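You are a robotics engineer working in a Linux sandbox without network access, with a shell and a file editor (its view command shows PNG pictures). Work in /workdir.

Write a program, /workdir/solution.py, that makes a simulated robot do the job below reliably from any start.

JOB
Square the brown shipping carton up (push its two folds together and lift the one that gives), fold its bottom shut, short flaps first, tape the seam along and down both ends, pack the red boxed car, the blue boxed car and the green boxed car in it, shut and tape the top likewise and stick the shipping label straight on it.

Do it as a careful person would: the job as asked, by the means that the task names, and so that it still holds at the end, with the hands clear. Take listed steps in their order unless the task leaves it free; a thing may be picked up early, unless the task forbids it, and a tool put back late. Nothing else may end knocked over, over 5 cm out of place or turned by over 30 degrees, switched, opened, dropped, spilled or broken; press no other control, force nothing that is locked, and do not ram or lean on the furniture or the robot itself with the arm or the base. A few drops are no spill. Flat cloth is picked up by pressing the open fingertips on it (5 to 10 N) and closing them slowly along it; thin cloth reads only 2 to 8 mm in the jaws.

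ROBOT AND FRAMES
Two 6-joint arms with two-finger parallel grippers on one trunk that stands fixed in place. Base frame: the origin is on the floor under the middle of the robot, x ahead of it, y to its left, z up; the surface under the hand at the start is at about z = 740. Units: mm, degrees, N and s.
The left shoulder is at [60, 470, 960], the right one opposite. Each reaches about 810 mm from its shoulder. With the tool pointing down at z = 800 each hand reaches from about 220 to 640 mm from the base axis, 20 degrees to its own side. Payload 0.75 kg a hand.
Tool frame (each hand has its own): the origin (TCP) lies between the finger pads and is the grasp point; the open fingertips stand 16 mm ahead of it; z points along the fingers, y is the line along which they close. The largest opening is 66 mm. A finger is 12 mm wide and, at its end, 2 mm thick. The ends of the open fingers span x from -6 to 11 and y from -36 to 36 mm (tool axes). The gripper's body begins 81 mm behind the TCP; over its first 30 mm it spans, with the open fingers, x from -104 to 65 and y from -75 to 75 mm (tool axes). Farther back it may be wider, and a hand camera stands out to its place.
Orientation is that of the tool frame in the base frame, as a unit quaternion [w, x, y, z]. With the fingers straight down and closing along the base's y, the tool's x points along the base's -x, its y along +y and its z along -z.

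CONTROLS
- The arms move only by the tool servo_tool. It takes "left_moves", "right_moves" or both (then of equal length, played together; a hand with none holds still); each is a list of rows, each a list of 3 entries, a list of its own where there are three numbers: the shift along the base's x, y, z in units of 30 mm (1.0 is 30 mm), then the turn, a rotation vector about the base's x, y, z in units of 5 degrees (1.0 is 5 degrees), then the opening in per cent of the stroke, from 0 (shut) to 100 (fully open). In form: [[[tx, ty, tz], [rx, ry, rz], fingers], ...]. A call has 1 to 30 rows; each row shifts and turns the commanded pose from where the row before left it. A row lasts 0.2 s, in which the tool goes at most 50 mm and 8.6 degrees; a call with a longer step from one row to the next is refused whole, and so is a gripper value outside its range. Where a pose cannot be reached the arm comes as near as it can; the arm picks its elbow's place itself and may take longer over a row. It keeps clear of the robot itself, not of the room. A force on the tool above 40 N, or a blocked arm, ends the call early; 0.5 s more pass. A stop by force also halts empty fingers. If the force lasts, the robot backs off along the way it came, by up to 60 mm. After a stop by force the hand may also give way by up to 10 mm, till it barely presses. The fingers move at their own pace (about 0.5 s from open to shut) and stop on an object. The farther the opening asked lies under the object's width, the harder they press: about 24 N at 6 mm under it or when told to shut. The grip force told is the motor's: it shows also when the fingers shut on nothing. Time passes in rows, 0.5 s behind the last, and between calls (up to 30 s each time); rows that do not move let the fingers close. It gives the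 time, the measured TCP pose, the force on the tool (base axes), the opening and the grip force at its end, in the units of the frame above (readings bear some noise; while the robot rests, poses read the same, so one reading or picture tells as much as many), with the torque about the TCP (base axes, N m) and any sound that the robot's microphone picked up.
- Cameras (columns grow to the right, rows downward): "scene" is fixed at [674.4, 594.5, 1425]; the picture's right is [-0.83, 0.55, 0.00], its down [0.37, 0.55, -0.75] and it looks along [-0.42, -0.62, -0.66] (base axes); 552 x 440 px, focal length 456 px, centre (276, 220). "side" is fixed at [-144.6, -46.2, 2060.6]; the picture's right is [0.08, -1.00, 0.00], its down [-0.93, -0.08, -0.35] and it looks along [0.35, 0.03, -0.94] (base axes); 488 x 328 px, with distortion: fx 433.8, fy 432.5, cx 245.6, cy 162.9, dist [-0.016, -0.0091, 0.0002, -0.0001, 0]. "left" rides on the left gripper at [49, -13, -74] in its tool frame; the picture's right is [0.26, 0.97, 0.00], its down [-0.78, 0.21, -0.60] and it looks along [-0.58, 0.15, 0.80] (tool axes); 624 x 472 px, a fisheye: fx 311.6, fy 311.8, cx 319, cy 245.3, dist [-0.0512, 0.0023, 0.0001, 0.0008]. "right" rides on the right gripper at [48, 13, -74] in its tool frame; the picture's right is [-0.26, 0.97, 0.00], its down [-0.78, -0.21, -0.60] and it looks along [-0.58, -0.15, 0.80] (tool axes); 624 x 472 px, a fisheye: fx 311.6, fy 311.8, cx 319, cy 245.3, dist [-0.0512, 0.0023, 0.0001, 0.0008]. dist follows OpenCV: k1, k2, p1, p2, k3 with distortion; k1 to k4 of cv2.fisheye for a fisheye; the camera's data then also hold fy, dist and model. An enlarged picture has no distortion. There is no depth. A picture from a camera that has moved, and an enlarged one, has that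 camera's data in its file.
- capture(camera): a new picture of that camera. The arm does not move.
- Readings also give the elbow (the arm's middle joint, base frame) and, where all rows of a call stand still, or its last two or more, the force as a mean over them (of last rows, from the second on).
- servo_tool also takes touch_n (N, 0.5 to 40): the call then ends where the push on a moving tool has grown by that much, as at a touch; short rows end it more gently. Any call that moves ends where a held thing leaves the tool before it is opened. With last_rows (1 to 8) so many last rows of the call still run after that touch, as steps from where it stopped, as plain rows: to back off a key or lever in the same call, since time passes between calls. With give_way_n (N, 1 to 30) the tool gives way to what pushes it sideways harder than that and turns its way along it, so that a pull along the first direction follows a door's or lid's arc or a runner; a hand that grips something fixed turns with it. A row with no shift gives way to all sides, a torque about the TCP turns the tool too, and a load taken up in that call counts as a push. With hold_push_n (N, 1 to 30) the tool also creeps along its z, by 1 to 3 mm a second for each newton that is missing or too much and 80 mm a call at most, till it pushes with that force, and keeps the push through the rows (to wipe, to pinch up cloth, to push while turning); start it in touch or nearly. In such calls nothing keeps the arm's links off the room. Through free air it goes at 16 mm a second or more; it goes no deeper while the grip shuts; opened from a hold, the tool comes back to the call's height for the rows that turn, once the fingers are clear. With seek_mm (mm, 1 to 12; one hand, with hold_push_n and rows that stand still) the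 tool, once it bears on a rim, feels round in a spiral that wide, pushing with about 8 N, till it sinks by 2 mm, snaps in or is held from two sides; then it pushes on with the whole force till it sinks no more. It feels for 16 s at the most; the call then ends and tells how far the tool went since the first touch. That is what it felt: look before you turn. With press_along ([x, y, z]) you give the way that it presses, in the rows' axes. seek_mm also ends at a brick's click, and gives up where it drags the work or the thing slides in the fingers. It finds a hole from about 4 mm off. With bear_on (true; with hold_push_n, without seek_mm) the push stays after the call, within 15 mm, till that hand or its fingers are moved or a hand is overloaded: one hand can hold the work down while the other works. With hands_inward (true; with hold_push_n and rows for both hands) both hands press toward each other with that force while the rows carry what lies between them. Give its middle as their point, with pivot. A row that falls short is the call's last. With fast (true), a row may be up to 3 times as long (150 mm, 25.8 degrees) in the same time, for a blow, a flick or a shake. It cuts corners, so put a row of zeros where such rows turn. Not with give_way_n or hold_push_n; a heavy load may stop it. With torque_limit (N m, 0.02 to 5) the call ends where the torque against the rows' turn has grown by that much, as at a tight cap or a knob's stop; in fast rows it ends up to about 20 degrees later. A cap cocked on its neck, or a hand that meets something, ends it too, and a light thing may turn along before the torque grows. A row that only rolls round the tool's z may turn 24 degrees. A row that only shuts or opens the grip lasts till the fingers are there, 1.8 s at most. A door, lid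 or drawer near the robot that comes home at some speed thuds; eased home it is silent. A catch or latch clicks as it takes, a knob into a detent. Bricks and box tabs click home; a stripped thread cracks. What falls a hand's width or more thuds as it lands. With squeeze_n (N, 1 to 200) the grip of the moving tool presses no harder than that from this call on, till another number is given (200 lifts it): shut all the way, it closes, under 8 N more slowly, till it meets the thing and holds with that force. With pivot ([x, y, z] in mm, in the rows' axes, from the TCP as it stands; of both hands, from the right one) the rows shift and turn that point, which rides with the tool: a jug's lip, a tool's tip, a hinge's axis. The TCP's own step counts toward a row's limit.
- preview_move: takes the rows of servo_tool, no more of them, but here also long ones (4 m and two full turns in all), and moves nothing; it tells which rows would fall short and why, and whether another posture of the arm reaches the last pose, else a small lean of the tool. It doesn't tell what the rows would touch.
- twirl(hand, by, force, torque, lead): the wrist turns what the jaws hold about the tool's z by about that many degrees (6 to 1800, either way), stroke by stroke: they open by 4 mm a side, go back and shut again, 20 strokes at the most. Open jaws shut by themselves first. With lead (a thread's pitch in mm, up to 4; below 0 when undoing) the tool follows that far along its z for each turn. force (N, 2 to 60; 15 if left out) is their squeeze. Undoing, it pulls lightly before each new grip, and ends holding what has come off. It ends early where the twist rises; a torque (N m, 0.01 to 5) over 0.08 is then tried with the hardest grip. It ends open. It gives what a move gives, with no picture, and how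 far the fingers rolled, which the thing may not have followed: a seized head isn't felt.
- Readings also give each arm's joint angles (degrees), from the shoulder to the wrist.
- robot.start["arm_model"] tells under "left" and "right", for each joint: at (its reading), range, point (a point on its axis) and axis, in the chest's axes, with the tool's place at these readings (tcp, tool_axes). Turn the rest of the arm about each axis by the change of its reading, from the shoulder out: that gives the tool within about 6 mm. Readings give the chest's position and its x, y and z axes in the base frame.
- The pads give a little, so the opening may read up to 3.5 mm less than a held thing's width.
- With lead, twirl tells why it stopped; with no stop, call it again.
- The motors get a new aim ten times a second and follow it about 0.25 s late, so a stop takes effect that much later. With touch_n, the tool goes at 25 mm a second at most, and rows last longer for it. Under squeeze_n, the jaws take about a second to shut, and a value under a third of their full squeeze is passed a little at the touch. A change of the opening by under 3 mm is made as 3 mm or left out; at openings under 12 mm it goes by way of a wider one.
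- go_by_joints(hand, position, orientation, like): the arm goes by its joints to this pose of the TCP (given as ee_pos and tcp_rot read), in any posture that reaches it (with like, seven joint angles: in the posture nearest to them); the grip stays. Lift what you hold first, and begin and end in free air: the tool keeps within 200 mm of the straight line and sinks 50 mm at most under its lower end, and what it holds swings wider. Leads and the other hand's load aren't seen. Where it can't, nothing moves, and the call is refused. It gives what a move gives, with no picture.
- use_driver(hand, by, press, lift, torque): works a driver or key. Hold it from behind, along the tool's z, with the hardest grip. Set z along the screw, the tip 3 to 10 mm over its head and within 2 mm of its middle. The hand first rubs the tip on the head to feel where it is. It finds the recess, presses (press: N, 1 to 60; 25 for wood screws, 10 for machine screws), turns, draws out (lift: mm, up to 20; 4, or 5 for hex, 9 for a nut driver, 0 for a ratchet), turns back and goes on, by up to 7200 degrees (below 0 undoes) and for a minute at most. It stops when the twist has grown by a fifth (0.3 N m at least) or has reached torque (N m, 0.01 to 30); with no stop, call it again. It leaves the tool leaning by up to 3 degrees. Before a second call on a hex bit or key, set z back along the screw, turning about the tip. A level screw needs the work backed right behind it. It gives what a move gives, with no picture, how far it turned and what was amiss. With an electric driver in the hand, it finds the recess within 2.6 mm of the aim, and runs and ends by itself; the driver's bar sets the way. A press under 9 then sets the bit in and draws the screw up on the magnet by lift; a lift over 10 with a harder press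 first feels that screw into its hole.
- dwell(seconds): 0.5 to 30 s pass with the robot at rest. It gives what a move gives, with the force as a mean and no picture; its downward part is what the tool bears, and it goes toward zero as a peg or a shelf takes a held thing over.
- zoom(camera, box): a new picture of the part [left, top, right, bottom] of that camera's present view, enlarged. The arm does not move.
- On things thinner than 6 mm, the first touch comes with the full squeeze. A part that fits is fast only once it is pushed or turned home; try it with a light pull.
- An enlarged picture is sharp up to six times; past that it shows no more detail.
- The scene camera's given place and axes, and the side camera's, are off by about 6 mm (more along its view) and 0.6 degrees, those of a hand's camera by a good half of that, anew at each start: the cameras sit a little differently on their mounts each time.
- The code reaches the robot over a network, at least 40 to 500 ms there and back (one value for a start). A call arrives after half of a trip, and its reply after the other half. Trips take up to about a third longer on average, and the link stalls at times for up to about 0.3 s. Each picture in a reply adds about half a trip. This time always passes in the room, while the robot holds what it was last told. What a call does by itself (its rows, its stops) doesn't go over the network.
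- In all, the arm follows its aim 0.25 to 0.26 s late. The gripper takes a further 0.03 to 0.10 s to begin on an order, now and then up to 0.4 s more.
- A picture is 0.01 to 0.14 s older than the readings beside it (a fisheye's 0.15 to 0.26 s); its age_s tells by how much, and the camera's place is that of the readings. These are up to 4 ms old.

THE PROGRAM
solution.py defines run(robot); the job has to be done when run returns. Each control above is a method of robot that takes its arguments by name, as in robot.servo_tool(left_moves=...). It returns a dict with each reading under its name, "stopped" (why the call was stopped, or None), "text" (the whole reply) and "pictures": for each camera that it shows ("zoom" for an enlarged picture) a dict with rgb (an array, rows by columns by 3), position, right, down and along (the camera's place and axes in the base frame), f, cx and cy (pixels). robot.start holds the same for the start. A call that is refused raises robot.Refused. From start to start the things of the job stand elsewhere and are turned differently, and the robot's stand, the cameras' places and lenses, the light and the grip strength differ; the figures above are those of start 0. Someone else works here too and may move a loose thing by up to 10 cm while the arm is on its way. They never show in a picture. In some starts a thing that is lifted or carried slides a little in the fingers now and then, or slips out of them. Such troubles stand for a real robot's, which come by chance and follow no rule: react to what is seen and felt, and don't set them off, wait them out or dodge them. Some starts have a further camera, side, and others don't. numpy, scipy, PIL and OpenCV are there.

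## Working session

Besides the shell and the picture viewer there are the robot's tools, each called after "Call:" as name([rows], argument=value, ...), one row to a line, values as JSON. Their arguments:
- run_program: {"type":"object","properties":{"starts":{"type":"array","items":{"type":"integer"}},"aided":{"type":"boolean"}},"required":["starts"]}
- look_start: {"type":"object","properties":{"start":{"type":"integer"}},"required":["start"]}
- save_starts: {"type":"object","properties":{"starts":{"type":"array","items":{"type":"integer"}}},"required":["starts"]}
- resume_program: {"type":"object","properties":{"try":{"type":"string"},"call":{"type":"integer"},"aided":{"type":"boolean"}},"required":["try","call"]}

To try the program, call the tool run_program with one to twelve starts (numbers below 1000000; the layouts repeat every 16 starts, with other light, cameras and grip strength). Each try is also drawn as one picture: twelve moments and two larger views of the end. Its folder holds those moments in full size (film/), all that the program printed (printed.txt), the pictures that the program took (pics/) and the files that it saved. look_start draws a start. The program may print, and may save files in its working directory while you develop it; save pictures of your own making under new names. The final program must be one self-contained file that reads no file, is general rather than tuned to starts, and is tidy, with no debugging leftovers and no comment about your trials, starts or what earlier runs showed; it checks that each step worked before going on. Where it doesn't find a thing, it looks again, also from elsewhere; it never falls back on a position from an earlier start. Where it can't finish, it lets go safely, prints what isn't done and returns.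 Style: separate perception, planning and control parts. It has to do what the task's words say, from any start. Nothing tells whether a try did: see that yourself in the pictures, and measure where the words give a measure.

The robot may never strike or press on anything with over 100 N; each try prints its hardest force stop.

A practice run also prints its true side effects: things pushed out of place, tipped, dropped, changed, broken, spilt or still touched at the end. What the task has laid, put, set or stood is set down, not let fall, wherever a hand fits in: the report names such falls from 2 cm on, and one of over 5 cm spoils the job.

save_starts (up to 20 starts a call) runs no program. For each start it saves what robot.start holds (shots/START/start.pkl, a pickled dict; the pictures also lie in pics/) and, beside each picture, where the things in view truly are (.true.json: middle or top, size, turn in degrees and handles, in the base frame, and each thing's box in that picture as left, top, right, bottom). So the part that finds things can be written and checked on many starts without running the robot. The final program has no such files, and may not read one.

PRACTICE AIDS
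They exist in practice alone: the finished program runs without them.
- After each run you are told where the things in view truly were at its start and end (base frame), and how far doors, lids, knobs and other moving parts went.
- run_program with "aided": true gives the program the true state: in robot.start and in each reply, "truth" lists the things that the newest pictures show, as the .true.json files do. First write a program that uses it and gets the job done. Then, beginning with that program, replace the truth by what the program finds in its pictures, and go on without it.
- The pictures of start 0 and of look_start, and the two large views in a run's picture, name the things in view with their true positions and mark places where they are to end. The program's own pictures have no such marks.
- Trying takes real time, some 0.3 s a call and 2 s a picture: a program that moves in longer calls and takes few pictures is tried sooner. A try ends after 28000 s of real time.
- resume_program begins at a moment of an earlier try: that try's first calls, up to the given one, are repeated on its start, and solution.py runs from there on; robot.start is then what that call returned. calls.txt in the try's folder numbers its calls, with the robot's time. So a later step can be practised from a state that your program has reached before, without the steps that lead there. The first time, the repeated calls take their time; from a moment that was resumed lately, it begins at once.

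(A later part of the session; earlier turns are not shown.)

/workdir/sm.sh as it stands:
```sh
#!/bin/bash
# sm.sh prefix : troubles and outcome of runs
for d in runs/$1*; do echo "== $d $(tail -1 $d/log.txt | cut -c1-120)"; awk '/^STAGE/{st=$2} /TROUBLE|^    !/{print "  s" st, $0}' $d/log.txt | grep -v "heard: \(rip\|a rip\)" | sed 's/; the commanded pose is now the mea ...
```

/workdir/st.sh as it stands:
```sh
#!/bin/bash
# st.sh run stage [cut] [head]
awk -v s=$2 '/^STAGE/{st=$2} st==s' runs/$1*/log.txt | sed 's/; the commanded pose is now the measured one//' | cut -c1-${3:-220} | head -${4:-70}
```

Call:
run_program(starts=[44,45,46,47,48,49], aided=true)

```text
start 44: the program ran to its end; ended at 599 s after 283 calls; force stops 0; side effects: ship gun is still touched; picture: runs/113_start44/film.png
truly, at the start (base frame, mm): brown shipping carton middle [374.0, -5.0, 742.0], turned -97.0 degrees; red boxed car middle [241.0, 247.0, 761.0], turned -84.0 degrees; brown shipping carton inside top [327.0, 0.0, 816.0], turned -97.0 degrees; blue boxed car middle [469.0, 177.0, 761.0], turned 89.0 degrees; green boxed car middle [442.0, 316.0, 761.0], turned 145.0 degrees; shipping label middle [527.0, -355.0, 815.0], turned -97.0 degrees; brown shipping carton back wall middle [357.0, -149.0, 751.0], turned to 178.0 degrees (shut 90.0, open 0.0); brown shipping carton back bottom flap middle [268.0, -139.0, 751.0], turned to 0.0 degrees (shut 90.0, open 0.0); brown shipping carton left wall middle [377.0, 22.0, 748.0], turned to 2.0 degrees (shut 90.0, open 0.0); brown shipping carton left bottom flap middle [292.0, 32.0, 748.0], turned to 0.0 degrees (shut 90.0, open 0.0); brown shipping carton back top flap middle [447.0, -159.0, 751.0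], turned to 0.0 degrees (shut 90.0, open 0.0); brown shipping carton left top flap middle [463.0, 12.0, 748.0], turned to 0.0 degrees (shut 90.0, open 0.0); brown shipping carton front bottom flap middle [284.0, 5.0, 742.0], turned to 0.0 degrees (shut 90.0, open 0.0); brown shipping carton front top flap middle [463.0, -15.0, 742.0], turned to 0.0 degrees (shut 90.0, open 0.0); carton leaflet middle [668.0, 9.0, 873.0], turned -92.0 degrees; red tape gun middle [308.0, -381.0, 769.0], turned -66.0 degrees
truly, at the end (base frame, mm): brown shipping carton middle [313.0, -114.0, 866.0], turned -31.0 degrees; red boxed car middle [241.0, 247.0, 761.0], turned -84.0 degrees; brown shipping carton inside top [351.0, -50.0, 914.0], turned -31.0 degrees; blue boxed car middle [469.0, 177.0, 761.0], turned 89.0 degrees; green boxed car middle [442.0, 316.0, 761.0], turned 145.0 degrees; shipping label middle [527.0, -355.0, 815.0], turned -97.0 degrees; red tape gun middle [308.0, -386.0, 795.0], turned -65.0 degrees; brown shipping carton back bottom flap middle [372.0, -19.0, 919.0], turned to 90.3 degrees (shut 90.0, open 0.0); brown shipping carton right bottom flap middle [407.0, -84.0, 916.0], turned to 90.0 degrees (shut 90.0, open 0.0); brown shipping carton front bottom flap middle [332.0, -82.0, 919.0], turned to 90.2 degrees (shut 90.0, open 0.0); brown shipping carton left bottom flap middle [296.0, -17.0, 916.0], turned to 90.0 degrees (shut 90.0, open 0.0); brown shipping carton back wall middle [391.0, 13.0, 866.0], turned to 90.5 degrees (shut 90.0, open 0.0); brown shipping carton right wall middle [439.0, -103.0, 866.0], turned to 89.5 degrees (shut 90.0, open 0.0); brown shipping carton left wall middle [265.0, 2.0, 866.0], turned to 89.5 degrees (shut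 90.0, open 0.0); brown shipping carton back top flap middle [390.0, 12.0, 776.0], turned to 1.4 degrees (shut 90.0, open 0.0); brown shipping carton right top flap middle [439.0, -103.0, 780.0], turned to -0.0 degrees (shut 90.0, open 0.0)
truly, parts that move: brown shipping carton back wall turns from 90 (shut) to 0 (open) degrees: 178 at the start, 45 to 178 on the way, 90.5 at the end; brown shipping carton back bottom flap turns from 90 (shut) to 0 (open) degrees: 0 at the start, -1.6 to 90.3 on the way, 90.3 at the end; brown shipping carton left wall turns from 90 (shut) to 0 (open) degrees: 2 at the start, 2 to 135 on the way, 89.5 at the end; brown shipping carton left bottom flap turns from 90 (shut) to 0 (open) degrees: 0 at the start, -11.1 to 133.6 on the way, 90 at the end; brown shipping carton back top flap turns from 90 (shut) to 0 (open) degrees: 0 at the start, -2 to 2.6 on the way, 1.4 at the end; brown shipping carton left top flap turns from 90 (shut) to 0 (open) degrees: 0 at the start, 0 to 0 on the way, -0 at the end; brown shipping carton front bottom flap turns from 90 (shut) to 0 (open) degrees: 0 at the start, 0 to 90.3 on the way, 90.2 at the end; brown shipping carton front top flap turns from 90 (shut) to 0 (open) degrees: 0 at the start, -1 to 1.7 on the way, 1.2 at the end

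start 45: the program ran to its end; ended at 1886 s after 824 calls; force stops 0; side effects: none; picture: runs/113_start45/film.png
truly, at the start (base frame, mm): brown shipping carton middle [459.0, 152.0, 742.0], turned -115.0 degrees; red boxed car middle [278.0, 318.0, 761.0], turned 112.0 degrees; brown shipping carton inside top [417.0, 171.0, 816.0], turned -115.0 degrees; blue boxed car middle [385.0, 369.0, 761.0], turned -90.0 degrees; green boxed car middle [575.0, 412.0, 761.0], turned 74.0 degrees; shipping label middle [502.0, -176.0, 815.0], turned -66.0 degrees; brown shipping carton back bottom flap middle [317.0, 57.0, 751.0], turned to 0.0 degrees (shut 90.0, open 0.0); brown shipping carton back wall middle [399.0, 20.0, 751.0], turned to 178.0 degrees (shut 90.0, open 0.0); brown shipping carton front bottom flap middle [377.0, 189.0, 742.0], turned to 0.0 degrees (shut 90.0, open 0.0); brown shipping carton back top flap middle [481.0, -17.0, 751.0], turned to 0.0 degrees (shut 90.0, open 0.0); brown shipping carton left bottom flap middle [392.0, 213.0, 748.0], turned to 0.0 degrees (shut 90.0, open 0.0); brown shipping carton left wall middle [471.0, 177.0, 748.0], turned to 2.0 degrees (shut 90.0, open 0.0); brown shipping carton front top flap middle [541.0, 115.0, 742.0], turned to 0.0 degrees (shut 90.0, open 0.0); brown shipping carton left top flap middle [549.0, 141.0, 748.0], turned to 0.0 degrees (shut 90.0, open 0.0); label feeder middle [526.0, -165.0, 777.0], turned -66.0 degrees; red tape gun middle [315.0, -272.0, 769.0], turned -68.0 degrees
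truly, at the end (base frame, mm): brown shipping carton middle [334.0, -58.0, 795.0], turned 155.0 degrees; red boxed car middle [426.0, -15.0, 769.0], turned -115.0 degrees; blue boxed car middle [299.0, 34.0, 769.0], turned -116.0 degrees; green boxed car middle [364.0, 11.0, 765.0], turned 65.0 degrees; shipping label middle [358.0, -17.0, 850.0], turned 68.0 degrees; guide pillar middle [305.0, -545.0, 775.0], turned -90.0 degrees; red tape gun middle [332.0, -272.0, 769.0], turned -67.0 degrees; guide pillar middle [305.0, -605.0, 775.0], turned -90.0 degrees; cavity insert middle [385.0, -550.0, 753.0], turned 86.0 degrees; cavity insert middle [460.0, -550.0, 753.0], turned -87.0 degrees; cavity insert middle [385.0, -625.0, 753.0], turned -90.0 degrees; cavity insert middle [460.0, -625.0, 753.0], turned 94.0 degrees; clamp bar middle [280.0, -705.0, 746.0], turned -3.0 degrees; label feeder middle [526.0, -165.0, 777.0], turned -66.0 degrees; brown shipping carton right top flap middle [307.0, 37.0, 844.0], turned to 89.9 degrees (shut 90.0, open 0.0); brown shipping carton back top flap middle [382.0, 43.0, 848.0], turned to 90.2 degrees (shut 90.0, open 0.0)
truly, parts that move: brown shipping carton back bottom flap turns from 90 (shut) to 0 (open) degrees: 0 at the start, -0.9 to 90.3 on the way, 90 at the end; brown shipping carton back wall turns from 90 (shut) to 0 (open) degrees: 178 at the start, 45 to 178 on the way, 90 at the end; brown shipping carton front bottom flap turns from 90 (shut) to 0 (open) degrees: 0 at the start, 0 to 90.3 on the way, 90 at the end; brown shipping carton back top flap turns from 90 (shut) to 0 (open) degrees: 0 at the start, -44.5 to 90.3 on the way, 90.2 at the end; brown shipping carton left bottom flap turns from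 90 (shut) to 0 (open) degrees: 0 at the start, -12.2 to 133.8 on the way, 89.7 at the end; brown shipping carton left wall turns from 90 (shut) to 0 (open) degrees: 2 at the start, 2 to 135 on the way, 90 at the end; brown shipping carton front top flap turns from 90 (shut) to 0 (open) degrees: 0 at the start, -44.9 to 90.3 on the way, 90.2 at the end; brown shipping carton left top flap turns from 90 (shut) to 0 (open) degrees: 0 at the start, 0 to 133.7 on the way, 89.9 at the end

start 46: the program ran to its end; ended at 190 s after 83 calls; force stops 0; side effects: ship gun is still touched; picture: runs/113_start46/film.png
truly, at the start (base frame, mm): brown shipping carton middle [361.0, 111.0, 742.0], turned -101.0 degrees; red boxed car middle [266.0, 329.0, 761.0], turned -86.0 degrees; brown shipping carton inside top [315.0, 121.0, 816.0], turned -101.0 degrees; blue boxed car middle [458.0, 335.0, 761.0], turned -95.0 degrees; green boxed car middle [548.0, 107.0, 761.0], turned -98.0 degrees; shipping label middle [497.0, -310.0, 815.0], turned -62.0 degrees; brown shipping carton left wall middle [366.0, 138.0, 748.0], turned to 2.0 degrees (shut 90.0, open 0.0); brown shipping carton left bottom flap middle [282.0, 155.0, 748.0], turned to 0.0 degrees (shut 90.0, open 0.0); brown shipping carton left top flap middle [451.0, 121.0, 748.0], turned to 0.0 degrees (shut 90.0, open 0.0); brown shipping carton back wall middle [332.0, -31.0, 751.0], turned to 178.0 degrees (shut 90.0, open 0.0); brown shipping carton back bottom flap middle [244.0, -13.0, 751.0], turned to 0.0 degrees (shut 90.0, open 0.0); brown shipping carton right wall middle [327.0, -58.0, 744.0], turned to 2.0 degrees (shut 90.0, open 0.0); brown shipping carton right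 bottom flap middle [243.0, -41.0, 744.0], turned to -0.0 degrees (shut 90.0, open 0.0); brown shipping carton front bottom flap middle [273.0, 129.0, 742.0], turned to 0.0 degrees (shut 90.0, open 0.0); brown shipping carton front top flap middle [449.0, 94.0, 742.0], turned to 0.0 degrees (shut 90.0, open 0.0); brown shipping carton back top flap middle [421.0, -48.0, 751.0], turned to 0.0 degrees (shut 90.0, open 0.0)
truly, at the end (base frame, mm): brown shipping carton middle [361.0, 111.0, 742.0], turned -101.0 degrees; red boxed car middle [266.0, 329.0, 761.0], turned -86.0 degrees; brown shipping carton inside top [315.0, 121.0, 816.0], turned -101.0 degrees; blue boxed car middle [458.0, 335.0, 761.0], turned -95.0 degrees; green boxed car middle [548.0, 107.0, 761.0], turned -98.0 degrees; shipping label middle [497.0, -310.0, 815.0], turned -62.0 degrees; red tape gun middle [343.0, -320.0, 798.0], turned -49.0 degrees; brown shipping carton left top flap middle [451.0, 121.0, 748.0], turned to 0.0 degrees (shut 90.0, open 0.0); brown shipping carton front top flap middle [449.0, 94.0, 742.0], turned to 0.0 degrees (shut 90.0, open 0.0); brown shipping carton left wall middle [366.0, 138.0, 748.0], turned to 2.0 degrees (shut 90.0, open 0.0); label feeder middle [520.0, -297.0, 777.0], turned -62.0 degrees; carton leaflet middle [754.0, 94.0, 873.0], turned -88.0 degrees; brown shipping carton back top flap middle [421.0, -48.0, 751.0], turned to 0.0 degrees (shut 90.0, open 0.0); brown shipping carton right top flap middle [412.0, -75.0, 744.0], turned to -0.0 degrees (shut 90.0, open 0.0); brown shipping carton back wall middle [332.0, -31.0, 751.0], turned to 178.0 degrees (shut 90.0, open 0.0); brown shipping carton left bottom flap middle [282.0, 155.0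, 748.0], turned to 0.0 degrees (shut 90.0, open 0.0)
truly, parts that move: brown shipping carton left wall turns from 90 (shut) to 0 (open) degrees: 2 at the start, 2 to 2 on the way, 2 at the end; brown shipping carton left bottom flap turns from 90 (shut) to 0 (open) degrees: 0 at the start, 0 to 0 on the way, 0 at the end; brown shipping carton left top flap turns from 90 (shut) to 0 (open) degrees: 0 at the start, 0 to 0 on the way, 0 at the end; brown shipping carton back wall turns from 90 (shut) to 0 (open) degrees: 178 at the start, 178 to 178 on the way, 178 at the end; brown shipping carton back bottom flap turns from 90 (shut) to 0 (open) degrees: 0 at the start, 0 to 0 on the way, 0 at the end; brown shipping carton right wall turns from 90 (shut) to 0 (open) degrees: 2 at the start, 2 to 2 on the way, 2 at the end; brown shipping carton right bottom flap turns from 90 (shut) to 0 (open) degrees: -0 at the start, -0 to -0 on the way, -0 at the end; brown shipping carton front bottom flap turns from 90 (shut) to 0 (open) degrees: 0 at the start, 0 to 0 on the way, 0 at the end

start 47: the program ran to its end; ended at 1906 s after 875 calls; force stops 0; side effects: none; picture: runs/113_start47/film.png
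truly, at the start (base frame, mm): brown shipping carton middle [457.0, 145.0, 742.0], turned -103.0 degrees; red boxed car middle [367.0, 376.0, 761.0], turned -109.0 degrees; brown shipping carton inside top [411.0, 156.0, 816.0], turned -103.0 degrees; blue boxed car middle [466.0, 371.0, 761.0], turned -89.0 degrees; green boxed car middle [628.0, 326.0, 761.0], turned -43.0 degrees; shipping label middle [639.0, -302.0, 815.0], turned -127.0 degrees; brown shipping carton back bottom flap middle [335.0, 25.0, 751.0], turned to 0.0 degrees (shut 90.0, open 0.0); brown shipping carton back wall middle [423.0, 4.0, 751.0], turned to 178.0 degrees (shut 90.0, open 0.0); brown shipping carton left bottom flap middle [379.0, 192.0, 748.0], turned to 0.0 degrees (shut 90.0, open 0.0); brown shipping carton front bottom flap middle [369.0, 166.0, 742.0], turned to 0.0 degrees (shut 90.0, open 0.0); brown shipping carton back top flap middle [511.0, -17.0, 751.0], turned to 0.0 degrees (shut 90.0, open 0.0); brown shipping carton left wall middle [463.0, 172.0, 748.0], turned to 2.0 degrees (shut 90.0, open 0.0); brown shipping carton left top flap middle [547.0, 152.0, 748.0], turned to 0.0 degrees (shut 90.0, open 0.0); brown shipping carton front top flap middle [544.0, 124.0, 742.0], turned to 0.0 degrees (shut 90.0, open 0.0)
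truly, at the end (base frame, mm): brown shipping carton middle [278.0, -40.0, 795.0], turned 140.0 degrees; red boxed car middle [275.0, 62.0, 769.0], turned 45.0 degrees; brown shipping carton inside top [326.0, 17.0, 748.0], turned 140.0 degrees; blue boxed car middle [379.0, -25.0, 769.0], turned 53.0 degrees; green boxed car middle [325.0, 17.0, 765.0], turned 49.0 degrees; shipping label middle [305.0, -5.0, 850.0], turned 49.0 degrees; guide pillar middle [405.0, -545.0, 775.0], turned -90.0 degrees; guide pillar middle [405.0, -605.0, 775.0], turned -90.0 degrees; red tape gun middle [484.0, -297.0, 769.0], turned -83.0 degrees; cavity insert middle [485.0, -550.0, 753.0], turned 86.0 degrees; cavity insert middle [485.0, -625.0, 753.0], turned -90.0 degrees; cavity insert middle [560.0, -550.0, 753.0], turned -87.0 degrees; clamp bar middle [380.0, -705.0, 746.0], turned -3.0 degrees; brown shipping carton right top flap middle [276.0, 59.0, 844.0], turned to 89.9 degrees (shut 90.0, open 0.0); brown shipping carton right wall middle [248.0, 83.0, 795.0], turned to 89.9 degrees (shut 90.0, open 0.0); brown shipping carton back top flap middle [350.0, 45.0, 848.0], turned to 90.1 degrees (shut 90.0, open 0.0)
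truly, parts that move: brown shipping carton back bottom flap turns from 90 (shut) to 0 (open) degrees: 0 at the start, -1.1 to 90.3 on the way, 90 at the end; brown shipping carton back wall turns from 90 (shut) to 0 (open) degrees: 178 at the start, 45 to 178 on the way, 90.1 at the end; brown shipping carton left bottom flap turns from 90 (shut) to 0 (open) degrees: 0 at the start, -11.1 to 134.5 on the way, 89.7 at the end; brown shipping carton front bottom flap turns from 90 (shut) to 0 (open) degrees: 0 at the start, 0 to 90.3 on the way, 90 at the end; brown shipping carton back top flap turns from 90 (shut) to 0 (open) degrees: 0 at the start, -45.4 to 90.3 on the way, 90.1 at the end; brown shipping carton left wall turns from 90 (shut) to 0 (open) degrees: 2 at the start, 2 to 135 on the way, 89.9 at the end; brown shipping carton left top flap turns from 90 (shut) to 0 (open) degrees: 0 at the start, 0 to 133.9 on the way, 89.9 at the end; brown shipping carton front top flap turns from 90 (shut) to 0 (open) degrees: 0 at the start, -44.9 to 90.3 on the way, 90.2 at the end

start 48: the program ran to its end; ended at 1590 s after 778 calls; force stops 0; side effects: none; picture: runs/113_start48/film.png
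truly, at the start (base frame, mm): brown shipping carton middle [297.0, 29.0, 742.0], turned -61.0 degrees; red boxed car middle [226.0, 232.0, 761.0], turned 85.0 degrees; brown shipping carton inside top [256.0, 6.0, 816.0], turned -61.0 degrees; blue boxed car middle [338.0, 291.0, 761.0], turned -85.0 degrees; green boxed car middle [529.0, 259.0, 761.0], turned 63.0 degrees; shipping label middle [430.0, -291.0, 815.0], turned -77.0 degrees; brown shipping carton back wall middle [367.0, -98.0, 751.0], turned to 178.0 degrees (shut 90.0, open 0.0); brown shipping carton back top flap middle [446.0, -54.0, 751.0], turned to 0.0 degrees (shut 90.0, open 0.0); brown shipping carton back bottom flap middle [288.0, -141.0, 751.0], turned to 0.0 degrees (shut 90.0, open 0.0); brown shipping carton left wall middle [283.0, 53.0, 748.0], turned to 2.0 degrees (shut 90.0, open 0.0); brown shipping carton front top flap middle [376.0, 73.0, 742.0], turned to 0.0 degrees (shut 90.0, open 0.0); brown shipping carton front bottom flap middle [218.0, -14.0, 742.0], turned to 0.0 degrees (shut 90.0, open 0.0); brown shipping carton left top flap middle [359.0, 95.0, 748.0], turned to 0.0 degrees (shut 90.0, open 0.0); brown shipping carton left bottom flap middle [208.0, 12.0, 748.0], turned to 0.0 degrees (shut 90.0, open 0.0); label feeder middle [456.0, -285.0, 777.0], turned -77.0 degrees; carton leaflet middle [668.0, -101.0, 873.0], turned -84.0 degrees
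truly, at the end (base frame, mm): brown shipping carton middle [326.0, -111.0, 795.0], turned 145.0 degrees; red boxed car middle [314.0, -8.0, 769.0], turned -129.0 degrees; brown shipping carton inside top [368.0, -50.0, 748.0], turned 145.0 degrees; blue boxed car middle [428.0, -82.0, 769.0], turned 62.0 degrees; green boxed car middle [369.0, -48.0, 765.0], turned -126.0 degrees; shipping label middle [352.0, -73.0, 850.0], turned 55.0 degrees; red tape gun middle [287.0, -403.0, 769.0], turned -96.0 degrees; label feeder middle [456.0, -285.0, 777.0], turned -77.0 degrees; guide pillar middle [255.0, -645.0, 775.0], turned -90.0 degrees; cavity insert middle [335.0, -650.0, 753.0], turned 86.0 degrees; cavity insert middle [410.0, -650.0, 753.0], turned -87.0 degrees; guide pillar middle [255.0, -705.0, 775.0], turned -90.0 degrees; brown shipping carton front top flap middle [347.0, -81.0, 848.0], turned to 90.2 degrees (shut 90.0, open 0.0); brown shipping carton left top flap middle [422.0, -87.0, 844.0], turned to 89.8 degrees (shut 90.0, open 0.0); cavity insert middle [335.0, -725.0, 753.0], turned -90.0 degrees; cavity insert middle [410.0, -725.0, 753.0], turned 94.0 degrees
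truly, parts that move: brown shipping carton back wall turns from 90 (shut) to 0 (open) degrees: 178 at the start, 45 to 178 on the way, 90.1 at the end; brown shipping carton back top flap turns from 90 (shut) to 0 (open) degrees: 0 at the start, -44.1 to 90.4 on the way, 90.1 at the end; brown shipping carton back bottom flap turns from 90 (shut) to 0 (open) degrees: 0 at the start, -1.1 to 90.3 on the way, 90 at the end; brown shipping carton left wall turns from 90 (shut) to 0 (open) degrees: 2 at the start, 2 to 135 on the way, 89.9 at the end; brown shipping carton front top flap turns from 90 (shut) to 0 (open) degrees: 0 at the start, -45.6 to 90.3 on the way, 90.2 at the end; brown shipping carton front bottom flap turns from 90 (shut) to 0 (open) degrees: 0 at the start, 0 to 90.3 on the way, 90 at the end; brown shipping carton left top flap turns from 90 (shut) to 0 (open) degrees: 0 at the start, 0 to 133.7 on the way, 89.8 at the end; brown shipping carton left bottom flap turns from 90 (shut) to 0 (open) degrees: 0 at the start, -11.4 to 135.4 on the way, 89.7 at the end

start 49: the program crashed; ended at 270 s after 131 calls; force stops 0; side effects: none; picture: runs/113_start49/film.png
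truly, at the start (base frame, mm): red boxed car middle [405.0, 366.0, 761.0], turned -53.0 degrees; brown shipping carton inside top [449.0, 76.0, 816.0], turned -103.0 degrees; blue boxed car middle [659.0, 246.0, 761.0], turned -18.0 degrees; green boxed car middle [543.0, 374.0, 761.0], turned -80.0 degrees; shipping label middle [643.0, -376.0, 815.0], turned -59.0 degrees; brown shipping carton back bottom flap middle [375.0, -56.0, 751.0], turned to 0.0 degrees (shut 90.0, open 0.0); brown shipping carton back wall middle [463.0, -76.0, 751.0], turned to 178.0 degrees (shut 90.0, open 0.0); brown shipping carton right wall middle [457.0, -103.0, 744.0], turned to 2.0 degrees (shut 90.0, open 0.0); brown shipping carton left bottom flap middle [417.0, 112.0, 748.0], turned to 0.0 degrees (shut 90.0, open 0.0); brown shipping carton back top flap middle [551.0, -95.0, 751.0], turned to 0.0 degrees (shut 90.0, open 0.0); brown shipping carton front bottom flap middle [407.0, 86.0, 742.0], turned to 0.0 degrees (shut 90.0, open 0.0); brown shipping carton left wall middle [501.0, 93.0, 748.0], turned to 2.0 degrees (shut 90.0, open 0.0); red tape gun middle [402.0, -348.0, 769.0], turned -70.0 degrees; brown shipping carton left top flap middle [585.0, 74.0, 748.0], turned to 0.0 degrees (shut 90.0, open 0.0); brown shipping carton front top flap middle [583.0, 46.0, 742.0], turned to 0.0 degrees (shut 90.0, open 0.0)
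truly, at the end (base frame, mm): brown shipping carton middle [447.0, 12.0, 742.0], turned -90.0 degrees; red boxed car middle [405.0, 366.0, 761.0], turned -53.0 degrees; brown shipping carton inside top [400.0, 13.0, 816.0], turned -90.0 degrees; blue boxed car middle [659.0, 246.0, 761.0], turned -18.0 degrees; green boxed car middle [543.0, 374.0, 761.0], turned -80.0 degrees; shipping label middle [643.0, -376.0, 815.0], turned -59.0 degrees; brown shipping carton back wall middle [446.0, -133.0, 751.0], turned to 178.0 degrees (shut 90.0, open 0.0); brown shipping carton back bottom flap middle [356.0, -132.0, 751.0], turned to -0.0 degrees (shut 90.0, open 0.0); brown shipping carton left wall middle [447.0, 40.0, 748.0], turned to 2.0 degrees (shut 90.0, open 0.0); brown shipping carton left bottom flap middle [361.0, 40.0, 748.0], turned to 0.0 degrees (shut 90.0, open 0.0); brown shipping carton left top flap middle [533.0, 39.0, 748.0], turned to 0.0 degrees (shut 90.0, open 0.0); brown shipping carton back top flap middle [536.0, -133.0, 751.0], turned to 0.0 degrees (shut 90.0, open 0.0); brown shipping carton front bottom flap middle [357.0, 13.0, 742.0], turned to 0.1 degrees (shut 90.0, open 0.0); brown shipping carton front top flap middle [537.0, 12.0, 742.0], turned to 0.1 degrees (shut 90.0, open 0.0); red tape gun middle [411.0, -355.0, 769.0], turned -30.0 degrees; label feeder middle [666.0, -363.0, 777.0], turned -59.0 degrees
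truly, parts that move: brown shipping carton back bottom flap turns from 90 (shut) to 0 (open) degrees: 0 at the start, 0 to 0 on the way, -0 at the end; brown shipping carton back wall turns from 90 (shut) to 0 (open) degrees: 178 at the start, 178 to 178 on the way, 178 at the end; brown shipping carton right wall turns from 90 (shut) to 0 (open) degrees: 2 at the start, 2 to 2 on the way, 2 at the end; brown shipping carton left bottom flap turns from 90 (shut) to 0 (open) degrees: 0 at the start, 0 to 0 on the way, 0 at the end; brown shipping carton back top flap turns from 90 (shut) to 0 (open) degrees: 0 at the start, 0 to 0 on the way, 0 at the end; brown shipping carton front bottom flap turns from 90 (shut) to 0 (open) degrees: 0 at the start, 0 to 0.1 on the way, 0.1 at the end; brown shipping carton left wall turns from 90 (shut) to 0 (open) degrees: 2 at the start, 2 to 2 on the way, 2 at the end; brown shipping carton left top flap turns from 90 (shut) to 0 (open) degrees: 0 at the start, 0 to 0 on the way, 0 at the end
Traceback (most recent call last):
  File "solution.py", line 2248, in square_up
    self.push_folds()
    ~~~~~~~~~~~~~~~^^
  File "solution.py", line 2334, in push_folds
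    rig.perform(giving[1:], lag=22)
    ~~~~~~~~~~~^^^^^^^^^^^^^^^^^^^^
  File "solution.py", line 2891, in perf
    try: perform(rig,[s],lag)
         ~~~~~~~^^^^^^^^^^^^^
  File "solution.py", line 1697, in perform
    raise Trouble("a hand strayed from its way")
<run_path>.Trouble: a hand strayed from its way

During handling of the above exception, another exception occurred:

Traceback (most recent call last):
  File "solution.py", line 2974, in run
    def run(robot): dev_run(robot,0,99)
                    ~~~~~~~^^^^^^^^^^^^
  File "solution.py", line 2966, in dev_run
    try: stage()
         ~~~~~^^
  File "solution.py", line 2250, in square_up
    self.get_clear()
    ~~~~~~~~~~~~~~^^
  File "solution.py", line 2124, in get_clear
    self.rig.back_off(*sides)
    ~~~~~~~~~~~~~~~~~^^^^^^^^
  File "solution.py", line 1719, in back_off
    self.move({side: self.arms[side].pose for side in sides}, pushes={side: np.zeros(3) for side in sides}, rest=1)
    ~~~~~~~~~^^^^^^^^^^^^^^^^^^^^^^^^^^^^^^^^^^^^^^^^^^^^^^^^^^^^^^^^^^^^^^^^^^^^^^^^^^^^^^^^^^^^^^^^^^^^^^^^^^^^^^
  File "solution.py", line 1665, in move
    return self.play(self.steps(paths, speed, spin), rest, pushes, **options)
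                     ~~~~~~~~~~^^^^^^^^^^^^^^^^^^^^
  File "solution.py", line 1648, in steps
    for leg in range(max(len(path) for path in paths.values())):
                     ~~~^^^^^^^^^^^^^^^^^^^^^^^^^^^^^^^^^^^^^^
ValueError: max() iterable argument is empty
```

```bash
cd /workdir && ./sm.sh 113 230 12; ./st.sh 113_start46 1 200 30; ./st.sh 113_start44 5 200 30
```

```text
== runs/113_start44 GAVE UP Trouble('a hand strayed from its way')
  s5     ! 280 servo_tool  ['heard: snap']
  s5     ! 283 servo_tool  ["right hand out of reach, approached as far as the arm can: row 9 (row 9: the arm would meet the robot's body; short by 8.0 mm and 0.0 degrees)"]
  s5   TROUBLE 283 a hand strayed from its way @ tape:2494 lay_gun_down:2470 set_down:2195 perf:2891 perform:1697
== runs/113_start45 END call 824 clock 1885.8 cpu 196
  s5     ! 383 servo_tool  ['heard: snap']
  s12     ! 716 servo_tool  ['heard: snap']
== runs/113_start46 GAVE UP Trouble('a hand strayed from its way')
  s1     ! 83 servo_tool  ["right hand out of reach, approached as far as the arm can: row 9 (row 9: the arm would meet the robot's body; short by 4.0 mm and 0.0 degrees)"]
  s1   TROUBLE 83 a hand strayed from its way @ make_room:2235 lay_gun_down:2470 set_down:2195 perf:2891 perform:1697
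== runs/113_start47 END call 875 clock 1905.7 cpu 158
  s5     ! 324 servo_tool  ['heard: snap']
  s12     ! 642 servo_tool  ['heard: snap, rip, rip']
  s12     ! 673 servo_tool  ['heard: snap']
  s12     ! 747 servo_tool  ['heard: snap']
  s12     ! 762 servo_tool  ["left hand out of reach, approached as far as the arm can: row 18 (row 18: the arm would meet the robot's body; short by 6.0 mm and 1.0 degrees)"]
  s12     ! 763 servo_tool  ['left hand out of reach, approached as far as the arm can: row 5 (row 5: the arm is stretched; short by 12.0 mm and 7.0 degrees)']
== runs/113_start48 END call 778 clock 1590.2 cpu 151
  s5     ! 314 servo_tool  ['heard: snap']
  s12     ! 678 servo_tool  ['heard: snap']
== runs/113_start49    do push_folds 2334 #129 (-2,-2,0)/(-3,2,-1) (-2,0,0)/(-6,0,-2) (27,39,-3)/(8,-28,-9)
  s2   TROUBLE 129 a hand strayed from its way @ run:2974 square_up:2248 push_folds:2334 perf:2891 perform:1697
STAGE 1 making room call 57 clock 142.1 cpu 24
  fit find red 0059l (266,325,762)94 d [-3.6  0.3  3.7] a0.62 err(-4,-2,0) 1 tilt0
  fit find blue 0061l (460,330,762)84 d [0.2 0.1 4.1] a0.50 err(-2,0,0) 0 tilt0
  spot blue (460,330,762)90
  fit find blue 0061l (460,330,762)84 d [ 0.2  0.1 -5.7] a0.50 err(-2,0,0) 0 tilt0
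  fit find green 0063l (548,101,762)81 d [3.4 1.5 1.4] a0.55 err(0,1,0) 0 tilt0
  fit find dark 0065r (498,-312,815)-62 d [ 3.2 -1.8 -6.5] a0.87 err(7,4,0) 0 tilt0
  fit find tape 0067r (294,-321,740)-72 d [ 3.8  3.5 -0.3] a0.54 err(7,-2,0) 2 tilt0
  chose make_room (330,-335,740)-50 13
  fit stayed tape 0069r (293,-323,740)-73 d [-0.5 -1.2 -0.3] a0.80 err(7,-4,0) 1 tilt0
   do reach_for 2175 #70 (-1,-1,1)
   do reach_for 2177 #74 (2,1,-1)
   grip right 0 22.4 32.5N
   do lift 2188 #79 (1,0,2)
    ! 83 servo_tool  ["right hand out of reach, approached as far as the arm can: row 9 (row 9: the arm would meet the robot's body; short by 4.0 mm and 0.0 degrees)"]
  TROUBLE 83 a hand strayed from its way @ make_room:2235 lay_gun_down:2470 set_down:2195 perf:2891 perform:1697
   do set_down 2195 #83 (1,1,-36)
GAVE UP Trouble('a hand strayed from its way')
STAGE 5 taping the bottom call 218 clock 466.4 cpu 55
  fit stayed tape 0220r (289,-393,740)-66 d [ 1.  -0.3  0. ] a0.76 err(0,-3,0) 1 tilt0
   do reach_for 2175 #221 (1,0,1)
   do reach_for 2177 #223 (-1,0,-2)
   grip right 0 35.2 32.9N
   do lift 2188 #228 (1,0,2)
  fit carton_stayed card 0232l (352,-60,920)-32 d [ 2.6 -3.3  1. ] a0.83 
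   do run_tape 2542 #233 (3,1,-1)
  chose best_slopes [115 27] 12
  fit in_hand tape 0239l,0240r (552,-150,1024)145 d [ 2.4 -4.1  0.4  1.1] a0.79 err(27,3,-13) -0 tilt90
  chose best_slopes [115 27] 12
   do roll 2547 #242 (-1,0,-1) (0,1,0)
    ! 247 servo_tool  ['heard: rip']
   do roll 2547 #247 (0,0,3) (10,-12,-4)
    ! 248 servo_tool  ['heard: rip']
    ! 249 servo_tool  ['heard: rip']
   do roll 2547 #249 (11,-10,-1) (11,-10,-2)
   do roll 2547 #251 (5,-6,0) (3,-2,2)
  fit in_hand tape 0252r (525,-137,1033)148 d [ 2.  -0.2 -0.3  1.5] a0.78 err(31,2,-15) 1 tilt90
    ! 256 servo_tool  ['heard: rip']
    ! 257 servo_tool  ['heard: rip, rip']
   do roll 2547 #258 (5,-6,0) (4,-6,0) (6,-6,2) (4,-6,1) (6,-5,1) (5,-4,1)
   do run_tape 2565 #259 (1,1,2)
    ! 261 servo_tool  ['heard: rip, rip']
    ! 262 servo_tool  ['heard: rip, rip, rip']
   do roll 2547 #262 (2,-1,1) (3,2,3)
   do run_tape 2568 #263 (2,0,0)
   do run_tape 2570 #267 (0,-1,-1)
    ! 268 servo_tool  ['heard: rip']
   do roll 2547 #272 (4,1,3) (15,-2,11) (9,-3,4) (9,-2,8) (8,-1,9)
```

```bash
cd /workdir && sed -n 80,84p runs/113_start46/calls.txt | cut -c1-400; grep -h "meet the robot" runs/*/log.txt | cut -c1-200 | sort | uniq -c | head -20; sed -n 95,247p src/a_geom.py
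```

```text
80 184.3 s servo_tool
81 185.6 s servo_tool
82 186.8 s servo_tool
83 189.6 s servo_tool
      1     ! 100 servo_tool  ["right hand out of reach, approached as far as the arm can: row 6 (row 6: the arm would meet the robot's body; short by 4.0 mm and 0.0 degrees)"]
      1     ! 101 servo_tool  ["right hand out of reach, approached as far as the arm can: row 1 (row 1: the arm would meet the robot's body; short by 6.0 mm and 0.0 degrees)"]
      1     ! 102 servo_tool  ["right hand out of reach, approached as far as the arm can: row 1 (row 1: the arm would meet the robot's body; short by 5.0 mm and 0.0 degrees)"]
      1     ! 103 servo_tool  ["right hand out of reach, approached as far as the arm can: row 1 (row 1: the arm would meet the robot's body; short by 5.0 mm and 0.0 degrees)"]
      1     ! 283 servo_tool  ["right hand out of reach, approached as far as the arm can: row 9 (row 9: the arm would meet the robot's body; short by 8.0 mm and 0.0 degrees)"]
      1     ! 467 servo_tool  ["left hand out of reach, approached as far as the arm can: row 6 (row 6: the arm would meet the robot's body; short by 4.0 mm and 0.0 degrees)"]
      1     ! 468 servo_tool  ["left hand out of reach, approached as far as the arm can: row 1 (row 1: the arm would meet the robot's body; short by 4.0 mm and 1.0 degrees)"]
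      1     ! 469 servo_tool  ["left hand out of reach, approached as far as the arm can: row 1 (row 1: the arm would meet the robot's body; short by 3.0 mm and 1.0 degrees)"]
      1     ! 74 servo_tool  ["right hand out of reach, approached as far as the arm can: row 5 (row 5: the arm would meet the robot's body; short by 6.0 mm and 0.0 degrees)"]
      1     ! 75 servo_tool  ["right hand out of reach, approached as far as the arm can: row 1 (row 1: the arm would meet the robot's body; short by 6.0 mm and 0.0 degrees)"]
      1     ! 76 servo_tool  ["right hand out of reach, approached as far as the arm can: row 1 (row 1: the arm would meet the robot's body; short by 6.0 mm and 0.0 degrees)"]
      1     ! 762 servo_tool  ["left hand out of reach, approached as far as the arm can: row 18 (row 18: the arm would meet the robot's body; short by 6.0 mm and 1.0 degrees)"]
      1     ! 77 servo_tool  ["right hand out of reach, approached as far as the arm can: row 1 (row 1: the arm would meet the robot's body; short by 6.0 mm and 0.0 degrees)"]
      1     ! 83 servo_tool  ["right hand out of reach, approached as far as the arm can: row 9 (row 9: the arm would meet the robot's body; short by 4.0 mm and 0.0 degrees)"]
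      1     ! 88 servo_tool  ["right hand out of reach, approached as far as the arm can: row 6 (row 6: the arm would meet the robot's body; short by 6.0 mm and 0.0 degrees)"]
      1     ! 89 servo_tool  ["right hand out of reach, approached as far as the arm can: row 1 (row 1: the arm would meet the robot's body; short by 5.0 mm and 0.0 degrees)"]
      1     ! 90 servo_tool  ["right hand out of reach, approached as far as the arm can: row 1 (row 1: the arm would meet the robot's body; short by 5.0 mm and 0.0 degrees)"]
      1     ! 91 servo_tool  ["right hand out of reach, approached as far as the arm can: row 1 (row 1: the arm would meet the robot's body; short by 5.0 mm and 0.0 degrees)"]
      1 -220 -100 0 35 model zero at 230.0 right hand would fall short: row 21, 22, 23, 24, 25, 26, 27, 28, 29 (row 21: the arm would meet the robot's body; short by 4.0 mm and 0.0 degrees; no clear posture r
      1 -220 -78 0 35 model zero at 270.0 right hand would fall short: row 12, 13, 14, 15, 16, 17, 18, 19, 20, 21, 22, 23, 24, 25, 26, 27, 28, 29 (row 12: the arm would meet the robot's body; short by 6.0 mm 
    def local(self, points):
        return (np.asarray(points, float) - self.p) @ self.R

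    def shifted(self, *by):
        return Pose(self.p + np.asarray(by[0] if len(by) == 1 else by, float), self.R)

    def advanced(self, mm):
        return self.shifted(self.z * mm)

    def turned(self, axis, degrees, about=None):
        about = self.p if about is None else np.asarray(about, float)
        R = turn(axis, degrees)
        return Pose(about + R @ (self.p - about), R @ self.R)

    def toward(self, other, share):
        return Pose(self.p + share * (other.p - self.p),
                    from_rotvec(share * to_rotvec(other.R @ self.R.T)) @ self.R)

    def gap(self, other):
        """Distance (mm) and angle (degrees) to another pose."""
        return (float(np.linalg.norm(other.p - self.p)),
                float(np.linalg.norm(to_rotvec(other.R @ self.R.T))))

    x = property(lambda self: self.R[:, 0])
    y = property(lambda self: self.R[:, 1])
    z = property(lambda self: self.R[:, 2])


# ---------------------------------------------------------------- arm kinematics

SIDES = ("left", "right")
SIDE = {"left": -1.0, "right": 1.0}
UPPER_ARM, UPPER_BEND, FOREARM, HAND = 305.9, 11.31, 300.0, 199.7
WRIST_BENT = 9.0
JOINT_LOW = vec(-175, -104, 2, -175, -105, -175)
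JOINT_HIGH = vec(175, 70, 178, 175, 126, 175)


def shoulder(side):
    return vec(60, -470 * SIDE[side], 960)


def rot_y(degrees):
    c, s = np.cos(np.radians(degrees)), np.sin(np.radians(degrees))
    return np.array([[c, 0, s], [0, 1, 0], [-s, 0, c]])


def rot_z(degrees):
    c, s = np.cos(np.radians(degrees)), np.sin(np.radians(degrees))
    return np.array([[c, -s, 0], [s, c, 0], [0, 0, 1]])


def arm_chain(side, q):
    """Elbow, wrist and tool pose for six joint angles."""
    s = SIDE[side]
    base = rot_z(s * q[0])
    elbow = shoulder(side) + base @ rot_y(q[1] + UPPER_BEND)[:, 2] * UPPER_ARM
    fore = base @ rot_y(q[1] + q[2])
    wrist = elbow + fore[:, 2] * FOREARM
    R = fore @ rot_z(s * q[3]) @ rot_y(q[4]) @ rot_z(s * q[5])
    return elbow, wrist, Pose(wrist + R[:, 2] * HAND, R)


def arm_solutions(side, pose):
    """Both wrist postures that give a tool pose, joint limits aside; none beyond the reach."""
    s = SIDE[side]
    w = pose.p - pose.z * HAND - shoulder(side)
    reach = np.linalg.norm(w)
    cos_bend = (reach ** 2 - UPPER_ARM ** 2 - FOREARM ** 2) / (2 * UPPER_ARM * FOREARM)
    if abs(cos_bend) >= 1:
        return []
    bend = np.arccos(cos_bend)
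    lean = np.arctan2(np.hypot(w[0], w[1]), w[2]) - np.arctan2(
        FOREARM * np.sin(bend), UPPER_ARM + FOREARM * np.cos(bend))
    q0, q1, q2 = yaw_of(w), np.degrees(lean) - UPPER_BEND, np.degrees(bend) + UPPER_BEND
    M = (rot_z(q0) @ rot_y(q1 + q2)).T @ pose.R
    q4 = np.degrees(np.arccos(np.clip(M[2, 2], -1, 1)))
    q3 = np.degrees(np.arctan2(M[1, 2], M[0, 2]))
    q5 = np.degrees(np.arctan2(M[2, 1], -M[2, 0]))
    return [vec(s * q0, q1, q2, s * q3, q4, s * q5),
            vec(s * q0, q1, q2, wrap(s * q3 + 180), -q4, wrap(s * q5 + 180))]


def joint_axes(side, q):
    """Each joint's axis and a point on it; also the tool's pose."""
    elbow, wrist, tool = arm_chain(side, q)
    s, root = SIDE[side], shoulder(side)
    base = rot_z(s * q[0])
    fore = base @ rot_y(q[1] + q[2])
    axes = np.array([s * EZ, base[:, 1], base[:, 1], s * fore[:, 2], fore @ rot_z(s * q[3])[:, 1], s * tool.z])
    return axes, np.array([root, root, elbow, wrist, wrist, wrist]), tool


def levers(side, q, point):
    """Torque on each joint (N m) for each newton along x, y and z at a point of the tool."""
    axes, pivots, tool = joint_axes(side, q)
    return np.cross(axes, tool.at(point) - pivots) / 1000


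def own_weight(side, q):
    """What the arm's weight puts on each joint (N m)."""
    axes, pivots, tool = joint_axes(side, q)
    root, elbow, wrist = pivots[1:4]
    masses = [(0.8, root + 0.7 * (elbow - root), 1), (0.75, elbow + 0.6 * (wrist - elbow), 2),
              (0.75, tool.at(-8, 0, -115), 5)]
    return sum(np.cross(axes, centre - pivots)[:, 2] * -9.81 * kg * (np.arange(6) <= last)
               for kg, centre, last in masses) / 1000


def joint_margin(q):
    return float(min((q - JOINT_LOW).min(), (JOINT_HIGH - q).min()))


def nearest_joints(side, pose, joints):
    solutions = arm_solutions(side, pose)
    if not solutions:
        return None
    return min(solutions, key=lambda q: np.abs(wrap(q - joints)).sum())


def nudge(values):
    """A small rigid motion from three shifts (mm) and three turns (degrees)."""
    return Pose(values[:3], from_rotvec(values[3:6]))


class ArmErrors:
    """How an arm truly differs from its readings: joint zeros, camera mount and foot."""

    SPREAD = vec(1.5, .5, .5, 2, 3, 2.5, 3, 3, 3, .35, .35, .35, 3, 3, 2, .25, .25)

    def __init__(self, side, values=None):
        self.side = side
        self.values = np.zeros(len(self.SPREAD)) if values is None else np.array(values)
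        self.zeros = self.values[:6]
        self.mount = nudge(self.values[6:12])
        foot = Pose(shoulder(side))
        self.foot = foot @ nudge(np.append(self.values[12:], 0.0)) @ foot.inv()

    def tool(self, joints):
        """The true tool pose at these joint readings."""
        return self.foot @ arm_chain(self.side, joints + self.zeros)[2]

    def camera(self, view):
        """The true pose of the hand's camera when it took a picture."""
        return self.tool(view.joints) @ view.mount @ self.mount

    def solutions(self, pose):
        """The joint readings at which the tool truly has this pose."""
        return [wrap(q - self.zeros) for q in arm_solutions(self.side, self.foot.inv() @ pose)]

    def joints(self, pose, near):
        solutions = self.solutions(pose)
        return min(solutions, key=lambda q: np.abs(wrap(q - near)).sum()) if solutions else None
```

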